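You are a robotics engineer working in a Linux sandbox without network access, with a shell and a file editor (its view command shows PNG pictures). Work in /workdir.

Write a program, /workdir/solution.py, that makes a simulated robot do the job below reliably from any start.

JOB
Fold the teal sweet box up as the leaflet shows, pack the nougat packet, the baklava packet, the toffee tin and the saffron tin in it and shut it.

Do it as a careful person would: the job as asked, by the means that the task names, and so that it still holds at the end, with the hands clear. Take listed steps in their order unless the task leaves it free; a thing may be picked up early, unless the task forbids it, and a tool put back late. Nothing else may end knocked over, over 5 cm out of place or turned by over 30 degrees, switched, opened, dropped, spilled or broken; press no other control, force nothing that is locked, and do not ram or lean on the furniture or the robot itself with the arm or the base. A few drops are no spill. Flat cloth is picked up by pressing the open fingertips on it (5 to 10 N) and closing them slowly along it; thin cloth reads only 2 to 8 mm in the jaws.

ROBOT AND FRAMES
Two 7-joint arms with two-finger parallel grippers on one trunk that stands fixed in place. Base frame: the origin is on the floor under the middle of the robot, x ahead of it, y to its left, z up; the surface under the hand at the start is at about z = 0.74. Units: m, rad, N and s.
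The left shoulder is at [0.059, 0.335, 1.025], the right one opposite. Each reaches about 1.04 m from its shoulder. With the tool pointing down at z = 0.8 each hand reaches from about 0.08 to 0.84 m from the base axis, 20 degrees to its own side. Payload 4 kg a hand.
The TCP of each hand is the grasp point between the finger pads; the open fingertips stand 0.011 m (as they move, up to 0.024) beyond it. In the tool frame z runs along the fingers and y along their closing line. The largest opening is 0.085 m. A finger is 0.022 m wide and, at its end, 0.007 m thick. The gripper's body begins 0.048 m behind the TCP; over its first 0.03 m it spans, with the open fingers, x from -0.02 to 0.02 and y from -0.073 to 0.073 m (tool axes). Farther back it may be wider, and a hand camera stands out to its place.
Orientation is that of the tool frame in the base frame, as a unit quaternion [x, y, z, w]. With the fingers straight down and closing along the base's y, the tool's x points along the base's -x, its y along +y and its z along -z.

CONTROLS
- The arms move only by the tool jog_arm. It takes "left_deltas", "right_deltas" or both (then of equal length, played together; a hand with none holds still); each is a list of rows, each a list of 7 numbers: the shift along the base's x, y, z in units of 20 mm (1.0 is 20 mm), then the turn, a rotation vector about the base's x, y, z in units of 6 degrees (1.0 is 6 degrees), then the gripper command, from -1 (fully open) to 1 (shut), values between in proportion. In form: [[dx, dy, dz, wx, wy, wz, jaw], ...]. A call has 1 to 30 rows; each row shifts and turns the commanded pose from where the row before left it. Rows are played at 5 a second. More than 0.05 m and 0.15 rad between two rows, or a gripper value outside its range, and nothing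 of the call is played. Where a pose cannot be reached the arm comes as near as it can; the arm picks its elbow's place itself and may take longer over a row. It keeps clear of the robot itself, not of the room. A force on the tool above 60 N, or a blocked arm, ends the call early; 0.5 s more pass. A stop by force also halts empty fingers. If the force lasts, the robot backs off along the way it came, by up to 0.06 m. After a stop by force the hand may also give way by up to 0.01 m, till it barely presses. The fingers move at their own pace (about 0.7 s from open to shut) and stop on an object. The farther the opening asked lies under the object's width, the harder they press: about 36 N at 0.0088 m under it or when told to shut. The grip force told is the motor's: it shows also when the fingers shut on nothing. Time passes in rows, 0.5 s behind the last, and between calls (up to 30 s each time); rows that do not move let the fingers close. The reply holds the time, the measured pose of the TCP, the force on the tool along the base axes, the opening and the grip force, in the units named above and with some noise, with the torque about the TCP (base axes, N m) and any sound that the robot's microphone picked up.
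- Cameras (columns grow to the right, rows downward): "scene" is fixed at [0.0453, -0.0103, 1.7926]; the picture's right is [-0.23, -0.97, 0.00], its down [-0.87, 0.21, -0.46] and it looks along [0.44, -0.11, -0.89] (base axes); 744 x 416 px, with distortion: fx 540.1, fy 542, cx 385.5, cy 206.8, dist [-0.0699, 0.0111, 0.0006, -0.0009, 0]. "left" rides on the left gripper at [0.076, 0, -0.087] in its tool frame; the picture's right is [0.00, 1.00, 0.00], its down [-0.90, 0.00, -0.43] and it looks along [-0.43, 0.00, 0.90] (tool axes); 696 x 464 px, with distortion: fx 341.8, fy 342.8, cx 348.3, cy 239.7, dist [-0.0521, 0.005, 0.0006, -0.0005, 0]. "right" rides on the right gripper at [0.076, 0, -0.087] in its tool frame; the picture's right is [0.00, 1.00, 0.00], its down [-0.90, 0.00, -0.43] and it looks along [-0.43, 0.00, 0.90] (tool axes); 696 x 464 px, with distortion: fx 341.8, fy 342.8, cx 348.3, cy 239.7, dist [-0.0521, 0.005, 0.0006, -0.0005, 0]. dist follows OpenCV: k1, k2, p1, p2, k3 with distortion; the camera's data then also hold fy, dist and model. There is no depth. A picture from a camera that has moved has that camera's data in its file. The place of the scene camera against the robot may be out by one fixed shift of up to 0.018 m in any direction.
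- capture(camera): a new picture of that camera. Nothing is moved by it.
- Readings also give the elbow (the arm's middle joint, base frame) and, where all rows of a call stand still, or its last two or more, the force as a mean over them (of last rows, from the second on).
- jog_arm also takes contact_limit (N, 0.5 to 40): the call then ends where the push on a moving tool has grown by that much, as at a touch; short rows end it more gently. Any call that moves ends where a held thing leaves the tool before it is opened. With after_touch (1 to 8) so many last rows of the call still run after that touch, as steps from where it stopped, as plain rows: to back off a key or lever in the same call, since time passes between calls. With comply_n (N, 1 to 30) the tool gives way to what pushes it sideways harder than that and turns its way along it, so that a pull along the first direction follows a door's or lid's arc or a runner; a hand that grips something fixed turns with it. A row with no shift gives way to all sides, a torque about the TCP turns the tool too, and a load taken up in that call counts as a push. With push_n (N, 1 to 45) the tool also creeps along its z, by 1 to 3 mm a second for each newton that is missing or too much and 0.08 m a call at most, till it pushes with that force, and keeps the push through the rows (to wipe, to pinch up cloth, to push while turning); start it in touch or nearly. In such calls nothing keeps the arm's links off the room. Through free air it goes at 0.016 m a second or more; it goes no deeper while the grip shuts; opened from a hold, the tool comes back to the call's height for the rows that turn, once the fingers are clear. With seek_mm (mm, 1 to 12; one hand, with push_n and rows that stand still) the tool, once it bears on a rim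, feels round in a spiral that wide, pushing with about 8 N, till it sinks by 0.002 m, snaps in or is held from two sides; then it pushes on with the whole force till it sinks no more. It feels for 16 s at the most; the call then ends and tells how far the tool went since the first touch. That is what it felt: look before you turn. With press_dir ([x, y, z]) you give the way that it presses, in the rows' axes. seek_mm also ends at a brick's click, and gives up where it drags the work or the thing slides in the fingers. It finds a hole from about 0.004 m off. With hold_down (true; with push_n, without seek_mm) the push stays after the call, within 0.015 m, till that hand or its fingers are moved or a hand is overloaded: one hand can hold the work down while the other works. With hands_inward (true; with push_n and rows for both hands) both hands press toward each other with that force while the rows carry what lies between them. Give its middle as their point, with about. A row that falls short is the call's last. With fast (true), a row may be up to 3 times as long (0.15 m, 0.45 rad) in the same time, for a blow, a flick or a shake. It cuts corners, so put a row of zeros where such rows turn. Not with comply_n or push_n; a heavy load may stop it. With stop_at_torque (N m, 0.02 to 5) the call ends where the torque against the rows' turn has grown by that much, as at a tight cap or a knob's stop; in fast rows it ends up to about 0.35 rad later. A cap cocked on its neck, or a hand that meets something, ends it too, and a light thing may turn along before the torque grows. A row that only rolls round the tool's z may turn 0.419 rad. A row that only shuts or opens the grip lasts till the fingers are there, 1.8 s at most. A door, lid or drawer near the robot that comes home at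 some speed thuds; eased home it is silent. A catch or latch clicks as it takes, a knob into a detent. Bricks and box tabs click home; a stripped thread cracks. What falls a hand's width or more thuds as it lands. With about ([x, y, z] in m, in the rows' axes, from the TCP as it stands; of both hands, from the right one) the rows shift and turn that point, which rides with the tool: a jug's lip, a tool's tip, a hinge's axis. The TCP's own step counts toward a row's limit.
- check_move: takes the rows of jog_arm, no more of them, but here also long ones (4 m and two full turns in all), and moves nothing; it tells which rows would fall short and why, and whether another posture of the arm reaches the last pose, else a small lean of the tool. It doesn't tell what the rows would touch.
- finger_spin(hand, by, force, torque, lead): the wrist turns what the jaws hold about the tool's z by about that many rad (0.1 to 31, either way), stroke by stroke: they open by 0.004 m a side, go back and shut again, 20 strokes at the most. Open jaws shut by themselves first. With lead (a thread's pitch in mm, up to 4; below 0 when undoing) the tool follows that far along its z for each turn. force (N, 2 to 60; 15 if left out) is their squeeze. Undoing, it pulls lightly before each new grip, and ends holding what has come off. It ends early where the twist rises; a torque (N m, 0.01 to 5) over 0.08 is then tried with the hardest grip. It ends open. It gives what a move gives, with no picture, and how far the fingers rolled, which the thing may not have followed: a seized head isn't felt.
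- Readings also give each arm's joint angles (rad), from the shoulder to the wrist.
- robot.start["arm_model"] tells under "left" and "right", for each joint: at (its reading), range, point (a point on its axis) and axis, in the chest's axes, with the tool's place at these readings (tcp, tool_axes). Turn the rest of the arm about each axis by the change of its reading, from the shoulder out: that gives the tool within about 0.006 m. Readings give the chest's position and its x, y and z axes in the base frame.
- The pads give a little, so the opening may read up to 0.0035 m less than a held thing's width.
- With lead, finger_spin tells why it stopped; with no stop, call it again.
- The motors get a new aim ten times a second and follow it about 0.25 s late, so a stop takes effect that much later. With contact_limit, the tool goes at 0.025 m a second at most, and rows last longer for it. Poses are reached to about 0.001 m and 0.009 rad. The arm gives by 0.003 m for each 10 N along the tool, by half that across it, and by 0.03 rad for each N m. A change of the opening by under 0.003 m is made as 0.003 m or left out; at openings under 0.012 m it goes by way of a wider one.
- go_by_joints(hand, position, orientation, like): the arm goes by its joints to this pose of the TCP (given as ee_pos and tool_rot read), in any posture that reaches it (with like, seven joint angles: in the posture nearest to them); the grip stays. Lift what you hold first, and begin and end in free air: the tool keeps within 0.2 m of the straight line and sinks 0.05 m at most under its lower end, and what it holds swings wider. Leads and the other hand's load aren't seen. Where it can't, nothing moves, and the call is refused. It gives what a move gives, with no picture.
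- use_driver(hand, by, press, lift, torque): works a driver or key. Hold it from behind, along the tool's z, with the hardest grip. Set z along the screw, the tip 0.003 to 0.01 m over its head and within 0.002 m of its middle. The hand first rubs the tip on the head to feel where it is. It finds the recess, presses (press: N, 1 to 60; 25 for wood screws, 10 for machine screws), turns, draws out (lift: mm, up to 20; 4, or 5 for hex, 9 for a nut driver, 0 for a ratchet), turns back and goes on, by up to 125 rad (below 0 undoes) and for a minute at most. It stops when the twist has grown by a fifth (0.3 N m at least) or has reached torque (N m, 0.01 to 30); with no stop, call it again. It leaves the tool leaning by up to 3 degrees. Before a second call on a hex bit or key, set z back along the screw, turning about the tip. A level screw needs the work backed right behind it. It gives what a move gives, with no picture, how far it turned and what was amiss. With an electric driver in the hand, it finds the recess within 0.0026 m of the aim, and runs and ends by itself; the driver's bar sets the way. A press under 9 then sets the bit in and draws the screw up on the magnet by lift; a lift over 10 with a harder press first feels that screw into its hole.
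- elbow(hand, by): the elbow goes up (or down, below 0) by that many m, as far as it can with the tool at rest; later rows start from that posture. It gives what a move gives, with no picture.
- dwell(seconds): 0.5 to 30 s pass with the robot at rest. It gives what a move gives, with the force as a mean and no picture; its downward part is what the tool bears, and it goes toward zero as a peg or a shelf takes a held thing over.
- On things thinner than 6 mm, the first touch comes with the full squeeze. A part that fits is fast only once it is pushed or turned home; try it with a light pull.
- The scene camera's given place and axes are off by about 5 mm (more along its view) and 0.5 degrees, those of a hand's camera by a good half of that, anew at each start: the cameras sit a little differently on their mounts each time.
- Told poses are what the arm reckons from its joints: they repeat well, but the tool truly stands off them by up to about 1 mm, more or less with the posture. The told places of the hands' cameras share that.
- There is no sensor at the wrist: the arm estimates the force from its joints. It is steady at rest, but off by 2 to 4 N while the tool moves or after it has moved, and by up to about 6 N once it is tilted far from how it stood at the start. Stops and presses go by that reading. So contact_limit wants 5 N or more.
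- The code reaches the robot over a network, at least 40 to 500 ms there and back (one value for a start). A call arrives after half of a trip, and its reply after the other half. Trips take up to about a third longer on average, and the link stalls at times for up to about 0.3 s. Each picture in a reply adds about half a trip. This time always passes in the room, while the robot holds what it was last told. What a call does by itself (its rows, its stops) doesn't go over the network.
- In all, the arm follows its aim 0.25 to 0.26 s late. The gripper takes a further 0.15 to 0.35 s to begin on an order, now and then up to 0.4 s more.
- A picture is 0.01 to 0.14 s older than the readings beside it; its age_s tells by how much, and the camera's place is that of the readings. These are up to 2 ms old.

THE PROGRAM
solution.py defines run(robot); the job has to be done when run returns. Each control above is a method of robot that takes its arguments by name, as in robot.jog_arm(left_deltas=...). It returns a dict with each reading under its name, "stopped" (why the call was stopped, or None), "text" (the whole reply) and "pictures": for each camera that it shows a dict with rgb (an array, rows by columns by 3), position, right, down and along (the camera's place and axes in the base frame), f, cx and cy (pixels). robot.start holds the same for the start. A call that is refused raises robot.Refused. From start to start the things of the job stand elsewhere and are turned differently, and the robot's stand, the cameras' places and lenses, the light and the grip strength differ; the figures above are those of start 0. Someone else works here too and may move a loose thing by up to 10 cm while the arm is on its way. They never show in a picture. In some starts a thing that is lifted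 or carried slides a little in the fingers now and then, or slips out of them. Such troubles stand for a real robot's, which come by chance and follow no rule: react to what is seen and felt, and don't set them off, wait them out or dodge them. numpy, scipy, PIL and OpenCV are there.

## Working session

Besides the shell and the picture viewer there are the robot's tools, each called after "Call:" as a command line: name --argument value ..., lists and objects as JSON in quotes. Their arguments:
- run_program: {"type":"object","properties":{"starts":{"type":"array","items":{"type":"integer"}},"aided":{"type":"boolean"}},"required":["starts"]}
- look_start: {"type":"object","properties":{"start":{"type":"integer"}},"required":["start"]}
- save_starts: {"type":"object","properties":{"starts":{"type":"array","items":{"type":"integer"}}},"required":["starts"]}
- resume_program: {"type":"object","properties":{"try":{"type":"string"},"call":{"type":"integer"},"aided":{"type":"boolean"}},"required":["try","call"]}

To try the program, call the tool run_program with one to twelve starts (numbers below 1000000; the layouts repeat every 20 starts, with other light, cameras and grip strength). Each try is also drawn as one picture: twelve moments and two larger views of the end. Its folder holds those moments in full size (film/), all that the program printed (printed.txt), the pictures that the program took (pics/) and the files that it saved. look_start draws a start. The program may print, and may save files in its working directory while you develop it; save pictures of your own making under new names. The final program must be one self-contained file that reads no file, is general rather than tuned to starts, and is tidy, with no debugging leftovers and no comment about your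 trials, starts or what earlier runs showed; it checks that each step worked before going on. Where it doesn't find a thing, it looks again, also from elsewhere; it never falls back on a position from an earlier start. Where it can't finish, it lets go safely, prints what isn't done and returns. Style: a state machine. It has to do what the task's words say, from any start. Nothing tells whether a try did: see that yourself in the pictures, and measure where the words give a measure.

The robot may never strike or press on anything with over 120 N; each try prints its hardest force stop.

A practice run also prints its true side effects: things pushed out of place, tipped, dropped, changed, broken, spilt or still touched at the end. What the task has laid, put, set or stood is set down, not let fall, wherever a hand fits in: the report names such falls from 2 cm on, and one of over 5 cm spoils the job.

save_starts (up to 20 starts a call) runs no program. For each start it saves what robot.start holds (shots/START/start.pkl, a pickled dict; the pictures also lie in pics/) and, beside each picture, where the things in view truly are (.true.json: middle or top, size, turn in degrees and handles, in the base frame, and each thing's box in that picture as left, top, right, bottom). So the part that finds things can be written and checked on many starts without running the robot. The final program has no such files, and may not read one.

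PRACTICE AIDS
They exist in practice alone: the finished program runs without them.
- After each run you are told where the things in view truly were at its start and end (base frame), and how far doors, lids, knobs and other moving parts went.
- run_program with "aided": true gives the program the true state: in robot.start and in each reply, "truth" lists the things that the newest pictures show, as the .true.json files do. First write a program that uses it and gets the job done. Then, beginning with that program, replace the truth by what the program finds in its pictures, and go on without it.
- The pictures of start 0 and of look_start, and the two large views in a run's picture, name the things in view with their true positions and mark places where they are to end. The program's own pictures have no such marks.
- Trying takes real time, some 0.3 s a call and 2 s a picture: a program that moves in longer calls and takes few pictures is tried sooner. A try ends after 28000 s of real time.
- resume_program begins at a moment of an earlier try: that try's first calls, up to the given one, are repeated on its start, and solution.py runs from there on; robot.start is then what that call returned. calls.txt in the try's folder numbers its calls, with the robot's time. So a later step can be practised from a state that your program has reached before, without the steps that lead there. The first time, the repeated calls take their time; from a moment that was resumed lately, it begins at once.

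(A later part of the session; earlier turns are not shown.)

```bash
cd /workdir/dev; ls; wc -l f/*.py; cat mkf.sh
```

```text
clear.py
ds.py
e17.py
e18.py
e19.py
ed.py
f
fake.py
fake2.py
kin.py
lib.py
logs.sh
mk.sh
mkf.sh
mont.py
old
rp.py
sm.py
st.py
tv0.py
tv1.py
tv2.py
tv3.py
tv4.py
vis.py
   69 f/a_base.py
  189 f/b_arms.py
  344 f/c_box.py
  103 f/d_sweets.py
  607 f/e_job.py
   93 f/h.py
 1405 total
#!/bin/bash
cd /workdir/dev/f; cat a_base.py b_arms.py c_box.py d_sweets.py e_job.py "$@" > /workdir/solution.py
```

```bash
cd /workdir/dev; cat f/a_base.py f/b_arms.py
```

```text
"""Folds the teal sweet box, packs the four sweets in it and shuts it.

Lengths are in mm and angles in degrees. The box frame has its origin under the
middle of the box's base: u points away from the robot, v toward the box's front
wall (the robot's left) and w up. A hand's pose is the array
[u, v, w, spin, lean_u, lean_v, gap] and refers to the tip of the shut fingers.
"""
import re

import cv2
import numpy as np
from scipy.spatial.transform import Rotation

L, R = HANDS = ("left", "right")
SIGN = {L: 1, R: -1}
SHOULDER = {L: np.array([59.0, 335, 1025]), R: np.array([59.0, -335, 1025])}
UP = np.array([0, 0, 1.0])
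DOWN = np.diag([-1.0, 1.0, -1.0])
TIP = 24.5      # from the TCP to the tip of the shut fingers
WRIST = 334     # from that tip to the wrist
CARD = 3.0      # thickness of the card
KEEP = np.nan   # leaves a value of a pose as it is


def sind(a):
    return np.sin(np.radians(a))


def cosd(a):
    return np.cos(np.radians(a))


def turn(rotvec):
    return cv2.Rodrigues(np.radians(np.array(rotvec, float)))[0]


def at(u=KEEP, v=KEEP, w=KEEP, spin=KEEP, lean=(KEEP, KEEP), gap=KEEP):
    return np.array([u, v, w, spin, *lean, gap], float)


def shift(u=0, v=0, w=0, gap=0):
    return at(u, v, w, 0, (0, 0), gap)


STILL = at()


def attitude(pose):
    return turn([-pose[5], pose[4], 0]) @ turn([0, 0, pose[3]]) @ DOWN


class Frame:
    """A level frame, given by its place and its turn in the base frame."""

    def __init__(self, x, y, z, yaw):
        self.origin, self.yaw, self.axes = np.array([x, y, z], float), yaw, turn([0, 0, yaw])

    def point(self, p):
        return np.asarray(p, float) @ self.axes.T + self.origin

    def local(self, p):
        return (np.asarray(p, float) - self.origin) @ self.axes

    def to_base(self, q):
        return at(*self.point(q[:3]), q[3] + self.yaw, self.axes[:2, :2] @ q[4:6], q[6])

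    def from_base(self, q):
        return at(*self.local(q[:3]), q[3] - self.yaw, q[4:6] @ self.axes[:2, :2], q[6])


class Setback(Exception):
    """A step that didn't work out; resume names the state to go on with, if not the same."""

    def __init__(self, why, resume=None):
        super().__init__(why)
        self.resume = resume


# --------------------------------------------------------------- moving the arms

class Arms:
    """Moves both hands through poses of the box frame."""

    def __init__(self, robot):
        self.robot, self.readings = robot, robot.start
        self.frame = Frame(0, 0, 0, 0)
        self.clicks = 0
        self.carried = None   # the hand that holds a sweet, and where it took it
        self.aims = {}
        for hand in HANDS:
            spin = SIGN[hand] * np.degrees(2.5 - self.readings[hand + "_joint angles"][6])
            self.aims[hand] = at(spin=spin, gap=min(self.readings[hand + "_finger_gap"] * 1000, 85))
            self.sync(hand)

    def call(self, control, **arguments):
        try:
            self.readings = control(**arguments)
        except self.robot.Refused as refusal:
            raise Setback(f"the robot refused: {refusal}")
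        self.clicks += self.readings["text"].count("click")

    def measured(self, hand):
        """The hand's pose in the base frame."""
        axes = Rotation.from_quat(self.readings[hand + "_tool_rot"]).as_matrix()
        back = -axes[:, 2]
        aside = np.hypot(*back[:2])
        lean = back[:2] / max(aside, 1e-9) * np.degrees(np.arctan2(aside, back[2]))
        spun = turn([-lean[1], lean[0], 0]).T @ axes @ DOWN
        spin = np.degrees(np.arctan2(spun[1, 0], spun[0, 0]))
        spin += 360 * np.round((self.aims[hand][3] - spin) / 360)
        tip = np.array(self.readings[hand + "_ee_pos"]) * 1000 - TIP * back
        return at(*tip, spin, lean, self.readings[hand + "_finger_gap"] * 1000)

    def sync(self, hand):
        self.aims[hand][:6] = self.measured(hand)[:6]

    def pose(self, hand):
        return self.frame.from_base(self.measured(hand))

    def aim(self, hand):
        return self.frame.from_base(self.aims[hand])

    def give(self, hand):
        """How far a load holds the tip off its aim."""
        return self.pose(hand)[:3] - self.aim(hand)[:3]

    def gap(self, hand):
        return self.readings[hand + "_finger_gap"] * 1000

    @staticmethod
    def row(start, end):
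        before, after = attitude(start), attitude(end)
        travel = end[:3] - start[:3] - TIP * (after - before)[:, 2]
        rotation = np.degrees(Rotation.from_matrix(after @ before.T).as_rotvec())
        return [float(x) for x in (*(travel / 20), *(rotation / 6), np.clip(1 - end[6] / 42.5, -1, 1))]

    def spread(self, ways, step, swing, jaw):
        """The hands' poses row by row; step, swing and jaw limit a row's shift, turn and change of gap."""
        poses = {hand: [self.aim(hand)] for hand in ways}
        for i in range(max(map(len, ways.values()))):
            goals, rows = {}, 1
            for hand, way in ways.items():
                goal = way[i] if i < len(way) else STILL
                goals[hand] = np.where(np.isnan(goal), poses[hand][-1], goal)
                change = goals[hand] - poses[hand][-1]
                spin, tilt = abs(change[3]), np.hypot(*change[4:6])
                need = max((np.linalg.norm(change[:3]) + 0.43 * tilt) / step,
                           (np.hypot(spin, tilt) + 0.4 * min(spin, tilt)) / swing, abs(change[6]) / jaw)
                rows = max(rows, int(np.ceil(need - 1e-6)))
            for hand, goal in goals.items():
                poses[hand] += list(np.linspace(poses[hand][-1], goal, rows + 1)[1:])
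        return poses

    def move(self, left=(), right=(), step=44, swing=8, jaw=99, **options):
        """Plays the hands' waypoints in step with each other."""
        poses = self.spread({hand: way for hand, way in zip(HANDS, (left, right)) if len(way)}, step, swing, jaw)
        for i in range(0, max(map(len, poses.values())) - 1, 30):
            parts = {hand: [self.frame.to_base(pose) for pose in way[i:i + 31]] for hand, way in poses.items()}
            deltas = {hand + "_deltas": list(map(self.row, part, part[1:])) for hand, part in parts.items()}
            self.call(self.robot.jog_arm, **deltas, **options)
            self.aims.update({hand: part[-1] for hand, part in parts.items()})
            stopped, aims = self.readings["stopped"], {hand: self.aim(hand) for hand in HANDS}
            if not stopped and "out of reach" not in self.readings["text"]:
                continue
            for hand in HANDS if stopped else poses:
                self.sync(hand)
            if stopped and "contact_limit" in options:
                return
            let_go = re.search(r"row (\d+).*held thing left", stopped or "")
            if let_go and not self.carried:
                # Shut fingers that only push a panel count as holding it, so the rest is played on.
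                rest = {hand: poses.get(hand, [])[i + max(int(let_go[1]), 1):] or [aims[hand]] for hand in HANDS}
                return self.move(**rest, step=step, swing=swing, **options)
            raise Setback(stopped or "a pose is out of reach")

    def go(self, hand, *way, **options):
        self.move(**{hand: way}, **options)

    def raise_elbows(self, *hands):
        """With the elbows up, the arms keep clear of each other over the box."""
        for hand in hands:
            self.call(self.robot.elbow, hand=hand, by=0.3)
            self.sync(hand)

    def stretch(self, hand, pose):
        """The distance from the shoulder to the wrist at that pose."""
        pose = self.frame.to_base(at(*pose[:3], 0, pose[4:6], 0))
        return np.linalg.norm(pose[:3] - WRIST * attitude(pose)[:, 2] - SHOULDER[hand])

    def reachable(self, hand, pose, least=300, most_lean=0):
        """The pose, leant toward or away from the robot as far as its reach asks."""
        pose = pose.copy()
        while self.stretch(hand, pose) > 720 and pose[4] > -40:
            pose[4] -= 1
        while self.stretch(hand, pose) < least and pose[4] < most_lean:
            pose[4] += 1
        return pose

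    def compliance(self, hand, pose):
        """How many mm the tip gives for each N on it."""
        dx, dy = (self.frame.point(pose[:3]) - SHOULDER[hand])[:2] / 1000
        return np.array([[0.58, 0, 0.5 * dx], [0, 0.58, 0.4 * dy], [0.5 * dx, 0.4 * dy, 0.3 + dx * dx + dy * dy]])

    def loaded(self, hand, pose, force):
        """The aim that leaves the tip at pose under this force on it."""
        return pose - shift(*self.compliance(hand, pose) @ force)


def jaws(u, v, w, spin, lean, gap):
    """The pose that has the open fingertips on either side of (u, v, w)."""
    pose = at(u, v, w, spin, lean, gap)
    pose[:3] += attitude(pose)[:, 2] * (57.1 - np.sqrt(57.1 ** 2 - max(gap / 2 - 4.9, 0) ** 2))
    return pose


class Hold:
    """A shut hand that presses a panel on the mat, leaning away from the other hand."""

    def __init__(self, arms, hand, u, v, lean=24, force=32):
        self.arms, self.hand = arms, hand
        self.pose = arms.reachable(hand, at(u, v, 0, SIGN[hand] * 270, (-8, SIGN[hand] * lean), 0), 480, 8)
        self.pose[2] = CARD + 11 * sind(lean) + 6 * abs(sind(self.pose[4]))
        self.force = min(force, 25 / arms.compliance(hand, self.pose)[2, 2])

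    def above(self, w):
        return self.pose + shift(w=w)

    def against(self, push=(0, 0)):
        return self.arms.loaded(self.hand, self.pose, np.array([*push, self.force]))


class Edge:
    """Poses of a fingertip that works on the free edge of a panel, length from its crease."""

    def __init__(self, arms, hand, crease, out, length, spin, half=11, overhang=1):
        self.arms, self.hand, self.length, self.spin = arms, hand, length, spin
        self.out, self.crease = np.array([*out, 0], float), np.array([*crease, 0], float)
        landing = self.crease + self.out * (length + half + 6)
        self.lean = arms.reachable(hand, at(*landing, spin, -self.out[:2] * overhang))[4:6]
        tilt = -np.dot(self.lean, out)
        self.half = half * cosd(tilt) + CARD * np.tan(np.radians(tilt))
        self.crease[2] = half * sind(tilt)

    def at(self, distance, w, gap=0):
        """The finger with its leading face that far outside the crease."""
        return at(*(self.crease + self.out * (distance + self.half) + UP * w), self.spin, self.lean, gap)

    def arc(self, angle, push, down=0):
        """The finger pushing along the panel at that angle, so that friction carries the edge."""
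        along, across = self.out * cosd(angle) + UP * sind(angle), UP * cosd(angle) - self.out * sind(angle)
        pose = self.at(self.length * cosd(angle), self.length * sind(angle))
        return self.arms.loaded(self.hand, pose, push * along - min(2, angle / 6) * across + down * UP)

    def rocked(self, pose, twist, roll):
        """The pose with the fingers a little apart, twisted so that one of them bears, and rolled along the edge."""
        change = at(*(self.out * 19 * abs(sind(twist)) + UP * roll / 3), twist, np.cross(UP, self.out)[:2] * roll, 24)
        return pose + change
```

```bash
cd /workdir/dev; cat f/c_box.py f/d_sweets.py
```

```text
# ---------------------------------------------------------------- seeing the box

def mirrored(half):
    return half + [(-u, v) for u, v in reversed(half)]


def blank():
    """The panels of the flat blank: name -> (parent, point on the crease, way out, outline)."""
    panels = {
        "base": (None, (0, 0), (0, 1), mirrored([(96.5, -91.8), (96.5, 91.5)])),
        "front wall": ("base", (0, 91.5), (0, 1), mirrored([(97, 91.5), (97, 139.7)])),
        "wall top": ("front wall", (0, 139.7), (0, 1), mirrored([(94, 139.7), (94, 146.3)])),
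        "inner wall": ("wall top", (0, 146.3), (0, 1), mirrored(
            [(93, 146.3), (91, 193.5), (69, 193.5), (67, 197), (37, 197), (35, 193.5)])),
        "back wall": ("base", (0, -91.8), (0, -1), mirrored([(96.5, -139.7), (96.5, -91.8)])),
        "lid": ("back wall", (0, -139.7), (0, -1), mirrored([(92, -312.7), (92, -139.7)])),
        "flap": ("lid", (0, -312.7), (0, -1), mirrored([(75.5, -352), (87, -312.7)])),
    }
    for end, s in (("near", -1), ("far", 1)):
        def side(*outline):
            return [(s * u, v) for u, v in outline[::s]]
        panels[end + " side"] = ("base", (s * 96.5, 0), (s, 0), side(
            (96.5, -88), (143.8, -88), (143.8, 88), (96.5, 88)))
        panels[end + " front ear"] = (end + " side", (0, 88), (0, 1), side(
            (99, 88), (142, 88), (142, 129), (132, 149), (99, 149)))
        panels[end + " back ear"] = (end + " side", (0, -88), (0, -1), side(
            (99.7, -142.7), (132, -142.7), (142, -123), (142, -88), (99.7, -88)))
        panels[end + " wing"] = ("lid", (s * 92, 0), (s, 0), side(
            (92, -305.6), (132, -290), (132, -189), (124, -173), (116, -161), (107, -151), (99, -146.3), (92, -145)))
    return panels


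PANELS = blank()
NAMES = list(PANELS)
ANGLE = {name: 3 + i for i, name in enumerate(NAMES) if i}
MOUNT = {name: slice(18 + 6 * i, 24 + 6 * i) for i, name in enumerate(("scene", L, R))}


def lineage(name):
    return [name] + lineage(PANELS[name][0]) if PANELS[name][0] else []


MOVED_BY = np.array([[joint in lineage(name) for joint in ANGLE] for name in NAMES])


class View:
    """A picture with its camera, and what is teal, not teal or hidden by the robot in it."""

    def __init__(self, name, picture, limbs):
        self.name, self.rgb = name, np.asarray(picture["rgb"], np.float32)
        self.told = np.array(picture["position"]) * 1000, np.array([picture[k] for k in ("right", "down", "along")])
        self.focal = np.array([picture["f"], picture.get("fy", picture["f"])])
        self.centre = np.array([picture["cx"], picture["cy"]])
        self.dist = picture.get("dist", [0] * 5)
        self.mount(np.zeros(6))
        self.balance = np.ones(3, np.float32)
        red, green, blue = cv2.split(cv2.GaussianBlur(self.rgb, (0, 0), 0.8))
        bright = cv2.max(red, cv2.max(green, blue))
        self.chroma = (green + blue) / 2 - red
        self.tealness = (cv2.min(green, blue) - red) / (bright + 15)
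        self.hidden = np.zeros(red.shape, np.uint8)
        pixels, depths = self.project(limbs[:, :3])
        for pixel, depth, radius in zip(pixels, depths, limbs[:, 3]):
            if depth > radius + 5 and np.abs(pixel).max() < 1500:
                cv2.circle(self.hidden, (int(pixel[0]), int(pixel[1])), int(self.focal[0] * radius / depth), 1, -1)
        teal = (self.tealness > 0.2) & (bright > 40)
        self.vote = np.where(teal, 1, np.where((self.hidden > 0) | (bright < 40), 0, -1)).astype(np.float32)

    def mount(self, error):
        place, axes = self.told
        self.place, self.axes = place + error[:3] @ axes, turn(error[3:]).T @ axes

    def project(self, points):
        """Pixels and depths of points of the base frame."""
        seen = (points - self.place) @ self.axes.T
        depth = seen[..., 2]
        x, y = np.moveaxis(seen[..., :2] / np.maximum(depth, 15)[..., None], -1, 0)
        k1, k2, p1, p2, k3 = self.dist
        r2 = np.minimum(x * x + y * y, 2.5)
        gain = 1 + r2 * (k1 + r2 * (k2 + r2 * k3))
        bent = [x * gain + 2 * p1 * x * y + p2 * (r2 + 2 * x * x), y * gain + p1 * (r2 + 2 * y * y) + 2 * p2 * x * y]
        return np.stack(bent, -1) * self.focal + self.centre, depth

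    @staticmethod
    def sample(image, pixels, outside=0):
        return cv2.remap(image, pixels.astype(np.float32), None, cv2.INTER_LINEAR, borderValue=(outside,) * 3)

    def plan(self, image, middle, half, step):
        """The image as seen from above, on the level rectangle of those half widths about middle."""
        x, y = np.meshgrid(*(np.arange(-h, h + step / 2, step) for h in half * np.ones(2)), indexing="ij")
        pixels, depth = self.project(np.stack([x, y, 0 * x], -1) + middle)
        return self.sample(image, np.where(depth[..., None] > 30, pixels, -9))


class Shape:
    """The box at one state: where its panels and creases are in the base frame."""

    def __init__(self, state):
        frame = Frame(*state[:4])
        self.placing, self.creases = {None: (frame.axes, frame.origin)}, []
        for name, (parent, crease, out, _) in PANELS.items():
            axes, origin = self.placing[parent]
            if parent:
                crease, axis = np.array([*crease, CARD / 2]), np.array([out[1], -out[0], 0])
                self.creases.append((axes @ crease + origin, axes @ axis))
                fold = turn(axis * state[ANGLE[name]])
                axes, origin = axes @ fold, axes @ (crease - fold @ crease) + origin
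            self.placing[name] = axes, origin

    def faces(self, view):
        """The rim points of the face that each panel turns to the camera, with their ways out and panels."""
        points, outward = [], []
        for name in NAMES:
            axes, origin = self.placing[name]
            inside = (view.place - origin) @ axes[:, 2] > CARD / 2
            points.append(RIMS[name][0] @ axes[:, :2].T + origin + inside * CARD * axes[:, 2])
            outward.append(RIMS[name][1] @ axes[:, :2].T)
        return np.vstack(points), np.vstack(outward)

    def silhouette(self, view, points=None):
        pixels, depth = view.project(self.faces(view)[0] if points is None else points)
        image = np.zeros(view.vote.shape, np.uint8)
        fixed = np.round(np.clip(pixels, -3000, 3000) * 8).astype(np.int32)
        for part in RIM_PARTS:
            cv2.fillPoly(image, [fixed[part]], 1, shift=3)
        return image


def rim(outline, step=7):
    """Points along an anticlockwise outline, and the way out at each (none at the corners)."""
    points, outward = [], []
    for a, b in zip(np.array(outline, float), np.roll(outline, -1, 0)):
        length = np.linalg.norm(b - a)
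        count = int(length // step)
        points += [a] + [a + (b - a) * (i + 0.5) / count for i in range(count)]
        outward += [(0, 0)] + [((b - a)[1] / length, (a - b)[0] / length)] * count
    return np.array(points), np.array(outward)


RIMS = {name: rim(panel[3]) for name, panel in PANELS.items()}
RIM_PANEL = np.concatenate([np.full(len(RIMS[name][0]), i) for i, name in enumerate(NAMES)])
RIM_PARTS = [np.flatnonzero(RIM_PANEL == i) for i in range(len(NAMES))]


class Box:
    """A running estimate of the box's place, its crease angles and the cameras' mounting errors."""

    def __init__(self):
        self.state = np.concatenate([[550, 0, 742, 0], np.zeros(32)])
        spread = [0, 0, 6, 0] + [0] * 14 + [7, 7, 10, 0.6, 0.6, 0.6] + [3, 3, 4, 0.35, 0.35, 0.35] * 2
        self.covariance = np.diag(np.square(spread, dtype=float))
        self.firm = {}   # angles of the creases that are locked

    @property
    def frame(self):
        return Frame(*self.state[:4])

    def __getitem__(self, name):
        return self.state[ANGLE[name]]

    def __setitem__(self, name, angle):
        self.state[ANGLE[name]] = angle

    def loosen(self, index, spread):
        self.covariance[index, :] = self.covariance[:, index] = 0
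        self.covariance[index, index] = spread ** 2

    def agreement(self, views, state):
        """The area (mm2) of teal inside the box's silhouettes, less that of anything else."""
        shape, total = Shape(state), 0
        for view in views:
            scale = np.linalg.norm(view.place - state[:3]) / view.focal[0]
            total += cv2.sumElems(view.vote * shape.silhouette(view))[0] * scale ** 2
        return total

    def edges(self, view, state, reach):
        """How far the teal's edge lies off the model's along its silhouette, and how that changes with the state."""
        view.mount(state[MOUNT[view.name]])
        shape = Shape(state)
        points, outward = shape.faces(view)
        silhouette = shape.silhouette(view, points)
        pixels, depth = view.project(points)
        slopes = np.stack([view.project(points + e)[0] - pixels for e in np.eye(3)], -1)
        normal = np.cross(outward, [shape.placing[name][0][:, 2] for name in np.array(NAMES)[RIM_PANEL]])
        along = np.einsum("nij,nj->ni", slopes, normal)
        across = along[:, ::-1] * (1, -1) / np.maximum(np.linalg.norm(along, axis=1), 1e-9)[:, None]
        across *= np.sign(np.einsum("nij,nj,ni->n", slopes, outward, across))[:, None]
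        scale = view.focal[0] / np.maximum(depth, 40)
        beyond = (pixels + across * np.maximum(2.5 * scale, 2)[:, None])[None]
        free = (view.sample(silhouette, beyond)[0] == 0) & (view.sample(view.hidden, beyond, 1)[0] == 0)
        keep = np.flatnonzero(free & across.any(1) & (depth > 40))
        if not len(keep):
            return np.zeros(0), np.zeros((0, len(state))), np.zeros(0), 0
        points, pixels, across, scale = points[keep], pixels[keep], across[keep], scale[keep]
        pitch = np.maximum(reach * scale / 12, 0.6)
        steps = np.arange(-16, 17)
        line = pixels[:, None] + steps[:, None] * (across * pitch[:, None])[:, None]
        chroma, tealness = view.sample(view.chroma, line), view.sample(view.tealness, line)
        fall = chroma[:, 2:-4] - chroma[:, 4:-2]
        fits = (tealness[:, :-8] > 0.22) & (tealness[:, 8:] < 0.18)
        best = np.argmax(fall[:, 1:-1] * fits * np.exp(-(steps[4:-4] / 12) ** 2), 1)
        rows = np.arange(len(keep))
        before, peak, after = (fall[rows, best + i] for i in range(3))
        found = fits[rows, best] & (peak > 3) & (peak >= before) & (peak >= after)
        offset = (best - 12 + 0.5 * (after - before) / np.maximum(2 * peak - before - after, 1e-6)) * pitch
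        slope = np.einsum("nij,ni->nj", slopes[keep], across)

        def swing(centre, axis):
            return np.radians(np.cross(points - centre, slope) @ axis)
        change = np.zeros((len(keep), len(state)))
        change[:, :3], change[:, 3] = slope, swing(state[:3], UP)
        change[:, 4:18] = np.transpose([swing(*crease) for crease in shape.creases]) * MOVED_BY[RIM_PANEL[keep]]
        change[:, MOUNT[view.name]] = -np.hstack([slope @ view.axes.T, swing(view.place, view.axes.T)])
        noise = np.hypot(0.35, 0.5 * scale)
        return (offset / noise)[found], (change / noise[:, None])[found], (offset / scale)[found], len(keep)

    def fit(self, views, reaches=(14, 9, 6, 4, 3)):
        """Updates the estimate by the edges in the views; tells how many edge points agree, and of how many."""
        prior, state = self.state, self.state.copy()
        for reach in reaches:
            offset, change, miss, count = zip(*(self.edges(view, state, reach) for view in views))
            offset, change, miss = map(np.concatenate, (offset, change, miss))
            weight = 0.15 / (1 + (2.5 * miss / reach) ** 2) ** 2
            information = change.T @ (change * weight[:, None])
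            posterior = np.linalg.solve(np.eye(len(state)) + self.covariance @ information, self.covariance)
            state = prior + posterior @ (change.T @ (weight * offset) + information @ (state - prior))
        self.state, self.covariance = state, posterior
        for view in views:
            view.mount(state[MOUNT[view.name]])
        return int(np.sum(np.abs(miss) < 2)), sum(count)

    def follow(self, views, expected):
        """Brings the estimate up to date after a step that should have left these crease angles."""
        for name, angle in self.firm.items():
            self[name] = angle
        before = self.state.copy()
        for name, angle in expected.items():
            self[name] = angle
        for index, spread in ((0, 12), (1, 12), (3, 3)):
            self.loosen(index, spread)
        for name, index in ANGLE.items():
            self.loosen(index, 0.7 if name in self.firm else 10 if name in expected else 4 if abs(self[name]) > 3 else 0.7)
        goal, covariance, tries = self.state, self.covariance, []
        for half, yaws in ((0, ()), (132, range(-36, 37, 4))):
            self.state, self.covariance = goal.copy(), covariance
            if half:
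                self.search(views, half, yaws)
            if expected:
                undone = (before - goal) * (np.arange(len(goal)) >= 4)
                share = max((0, 0.25, 0.5, 0.75, 1, -0.2),
                            key=lambda f: self.agreement(views, self.state + f * undone) - 250 * abs(f))
                self.state = self.state + share * undone
            if self["back wall"] > 5:
                self.search_lid(views)
            good, count = self.fit(views)
            tries.append((good, count, self.state, self.covariance))
            if good > max(40, 0.62 * count):
                break
        good, count, self.state, self.covariance = max(tries, key=lambda result: result[0])
        if good < max(25, 0.35 * count):
            self.state, self.covariance = before, covariance
            return False
        return True

    def search_lid(self, views):
        """The raised lid swings freely: tries its angles all over, and keeps a pair that matches clearly better."""
        indices = [ANGLE["back wall"], ANGLE["lid"]]

        def posed(angles):
            state = self.state.copy()
            state[indices] = angles
            return state
        pairs = [(15, 0), (30, 0), (30, 15), (42, 20), (42, 40), (53, 57), (65, 35), (70, 70), (88, 45), (88, 72), (89, 92)]
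        best = max(pairs, key=lambda pair: self.agreement(views, posed(pair)))
        best = max((np.add(best, (a, b)) for a in (-7, 0, 7) for b in (-8, 0, 8)),
                   key=lambda pair: self.agreement(views, posed(pair)))
        if self.agreement(views, posed(best)) > self.agreement(views, self.state) + 600:
            self.state, self.covariance = posed(best), self.covariance.copy()
            for index in indices:
                self.loosen(index, 10)

    def take_height(self, z, spread=0.4):
        """Corrects the estimate by a touch of the mat."""
        gain = self.covariance[:, 2] / (self.covariance[2, 2] + spread ** 2)
        self.state = self.state + gain * (z - self.state[2])
        self.covariance = self.covariance - np.outer(gain, self.covariance[2])

    def end_calibration(self):
        for index in (2, *range(18, 36)):
            self.loosen(index, 0)

    def height_along(self, way):
        """The height of the box's highest edge near that way of the box frame."""
        shape = Shape(np.concatenate([np.zeros(4), self.state[4:]]))
        points = np.vstack([RIMS[name][0] @ shape.placing[name][0][:, :2].T + shape.placing[name][1] for name in NAMES])
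        track = np.vstack([np.linspace(a[:2], b[:2], 12) for a, b in zip(way, way[1:])])
        near = np.linalg.norm(points[:, None, :2] - track, axis=2).min(1) < 75
        return points[near, 2].max(initial=0)

    def grey_balance(self, view):
        """The gains that make the mat round the box grey, or None where too little of it shows."""
        inside = Shape(self.state).silhouette(view)
        ring = cv2.dilate(inside, np.ones((19, 19), np.uint8)) > cv2.dilate(inside, np.ones((9, 9), np.uint8))
        colours = view.rgb[ring & (view.vote < 0)]
        if len(colours) < 800:
            return None
        grey = np.median(colours, 0)
        return grey.mean() / grey

    def search(self, views, half, yaws):
        """Moves the estimate to where the box's shape matches the teal best, within half of where it is."""
        step, best = 6, (-np.inf, None)
        middle = self.state[:3] + 10 * UP
        votes = [view.plan(view.vote, middle, 372 + half // step * step, step) for view in views]
        for yaw in yaws:
            state = self.state + np.eye(36)[3] * yaw
            shape = Shape(state)
            match = sum(cv2.matchTemplate(vote, view.plan(shape.silhouette(view).astype(np.float32), middle, 372, step), cv2.TM_CCORR)
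                        for view, vote in zip(views, votes))
            state[:2] += (np.array(np.unravel_index(match.argmax(), match.shape)) - half // step) * step
            best = max(best, (match.max(), state), key=lambda pair: pair[0])
        self.state = best[1]


def limbs(readings, own=None):
    """Balls (x, y, z, radius) that cover the robot's arms and hands."""
    balls = []
    for hand in HANDS:
        axes = Rotation.from_quat(readings[hand + "_tool_rot"]).as_matrix()
        tcp, elbow = (np.array(readings[hand + key]) * 1000 for key in ("_ee_pos", "_elbow"))
        half = readings[hand + "_finger_gap"] * 500

        def tool(x, y, z, radius):
            return [*(tcp + axes @ (x, y, z)), radius]
        chains = [[tool(0, s * (half + 3), 16, 14), tool(0, s * (half + 12), -22, 20), tool(0, s * 56, -55, 24)] for s in (-1, 1)]
        chains.append([tool(0, 0, -52, 34), tool(0, 0, -85, 50)])
        if hand != own:
            chains.append([tool(0, 0, -110, 55), tool(0, 0, TIP - WRIST, 72), [*elbow, 78], [*SHOULDER[hand], 75]])
            chains.append([tool(80, 0, -100, 36), tool(70, 0, -165, 48)])
        for chain in chains:
            balls += [np.linspace(a, b, 10) for a, b in zip(chain, chain[1:])]
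    return np.vstack(balls)


# ------------------------------------------------------------- seeing the sweets

class Sweet:
    """A packet or tin: its size, the colour that tells it, and its place (u, v) in the box."""

    def __init__(self, name, size, tint, slot):
        self.name, self.size, self.tint, self.slot = name, size, tint, slot
        self.round = size[0] == size[1]
        if self.round:
            angles = np.arange(0, 360, 10)
            self.outward = np.stack([cosd(angles), sind(angles)], 1)
            self.points = self.outward * size[0] / 2
        else:
            points, outward = rim(np.array(mirrored([(1, -1), (1, 1)])) * size[:2] / 2)
            self.points, self.outward = points[outward.any(1)], outward[outward.any(1)]
        self.place = None   # x, y and yaw in the base frame, as last seen
        self.ruled_out = []   # places where a close look didn't show it

    def rim(self):
        """Points of its outline in the base frame, where it was last seen."""
        return Frame(*self.place[:2], 0, self.place[2]).point(np.pad(self.points, ((0, 0), (0, 1))))

    def cue(self, view):
        """How much each pixel has the sweet's colour, from 0 to 1."""
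        red, green, blue = cv2.split(cv2.GaussianBlur(view.rgb, (0, 0), 0.8) * view.balance)
        bright = cv2.max(red, cv2.max(green, blue)) + 25
        teal = cv2.dilate((view.tealness > 0.16).astype(np.uint8), np.ones((3, 3), np.uint8))
        return np.clip(self.tint(red / bright, green / bright, blue / bright), 0, 1) * (1 - teal)

    def spots(self, views, middle, half):
        """The likeliest places within half of middle, and how likely: patches of the colour on a plain ground."""
        step, colour, pattern, seen, half = 4, 0, 0, 0, half * np.ones(2)
        for view in views:
            visible = view.plan((view.hidden == 0).astype(np.float32), middle, half + 80, step)
            grey = np.log(view.plan(view.rgb[..., 1], middle, half + 80, step) + 30)
            colour += view.plan(self.cue(view), middle, half + 80, step) * visible
            pattern += (np.abs(grey - cv2.medianBlur(grey, 5)) > 0.04) * visible
            seen += visible
        colour, pattern = colour / np.maximum(seen, 1), pattern / np.maximum(seen, 1)

        def ring(image):
            return 1.7 * cv2.blur(image, (39, 39)) - 0.7 * cv2.blur(image, (25, 25))
        plain = np.clip(1.6 - 4 * ring(pattern), 0, 1)
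        match = ((cv2.blur(colour, (11, 11)) - 2 * ring(colour)) * plain)[20:-20, 20:-20].copy()
        spots = []
        for _ in range(3):
            i, j = np.unravel_index(match.argmax(), match.shape)
            if match[i, j] > 0.04:
                spots.append((middle + (i * step - half[0], j * step - half[1], 0), match[i, j]))
            cv2.circle(match, (int(j), int(i)), 15, 0, -1)
        return spots

    def contrast(self, views, places, top, grown=0):
        """For each place, how sharply the pictures change across the silhouette, from 0 to 1."""
        cos, sin = cosd(places[:, 2:]), sind(places[:, 2:])

        def turned(p):
            return np.stack([p[:, 0] * cos - p[:, 1] * sin, p[:, 0] * sin + p[:, 1] * cos, 0 * p[:, 0] * cos], -1)
        points, outward = turned(self.points + grown * self.outward), turned(self.outward)
        points[..., :2] += places[:, None, :2]
        sharp = seen = 0
        for view in views:
            points[..., 2] = top - self.size[2] * (np.sum((view.place - points) * outward, -1) > 0)
            margin = max(1.2, 1.3 * np.linalg.norm(view.place - points[0, 0]) / view.focal[0])
            inner, outer = (view.project(points + s * margin * outward)[0] for s in (-1, 1))
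            visible = view.sample(view.hidden, outer, 1) == 0
            change = np.linalg.norm(view.sample(view.rgb, inner) - view.sample(view.rgb, outer), axis=-1)
            sharp, seen = sharp + (change / (change + 30) * visible).mean(1), seen + visible.mean(1)
        return sharp / np.maximum(seen, 0.6)

    def match(self, views, spot):
        """The outline that fits best about that spot: its place, and how far it stands out of its ground."""
        place = np.array([*spot[:2], 0])
        for reach, step, swing, turn_step in ((12, 4, 90, 10), (4, 2, 10, 5), (1.5, 0.75, 4, 2)):
            shifts = np.arange(-reach, reach + 0.1, step)
            turns = [0] if self.round else np.arange(-swing, swing + 0.1, turn_step)
            places = place + np.stack(np.meshgrid(shifts, shifts, turns), -1).reshape(-1, 3)
            sharp = self.contrast(views, places, spot[2])
            place = places[sharp.argmax()]
        return place, sharp.max() - self.contrast(views, place[None], spot[2], 9)[0]

    def candidates(self, views, middle, half, floor):
        spots = self.spots(views, np.array([*middle[:2], floor + self.size[2]]), half)
        return [(*self.match(views, spot), colour) for spot, colour in spots]

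    def find(self, views, middle, half, floor, least_fit=0.3):
        """Looks for the sweet, standing at the height floor within half of middle; tells whether it is there."""
        found = [(fit * colour ** 0.5, place) for place, fit, colour in self.candidates(views, middle, half, floor)
                 if fit > least_fit and all(np.linalg.norm(place[:2] - other[:2]) > 25 for other in self.ruled_out)]
        if found:
            self.place = max(found, key=lambda pair: pair[0])[1]
        return bool(found)


def sweets():
    return [
        Sweet("nougat packet", (85, 42, 20), lambda r, g, b: (g - np.maximum(r, b) - 0.005) / 0.08, (35, -37)),
        Sweet("toffee tin", (52, 52, 19), lambda r, g, b: (np.minimum(r, 1.2 * g) - b - 0.25) / 0.2, (37, 41)),
        Sweet("baklava packet", (75, 46, 20), lambda r, g, b: (np.minimum(r - b, r - 2 * g + b) - 0.05) / 0.2, (-35, -36)),
        Sweet("saffron tin", (52, 52, 19), lambda r, g, b: (np.minimum(b - r, r - g) - 0.01) / 0.08, (-37, 39)),
    ]
```

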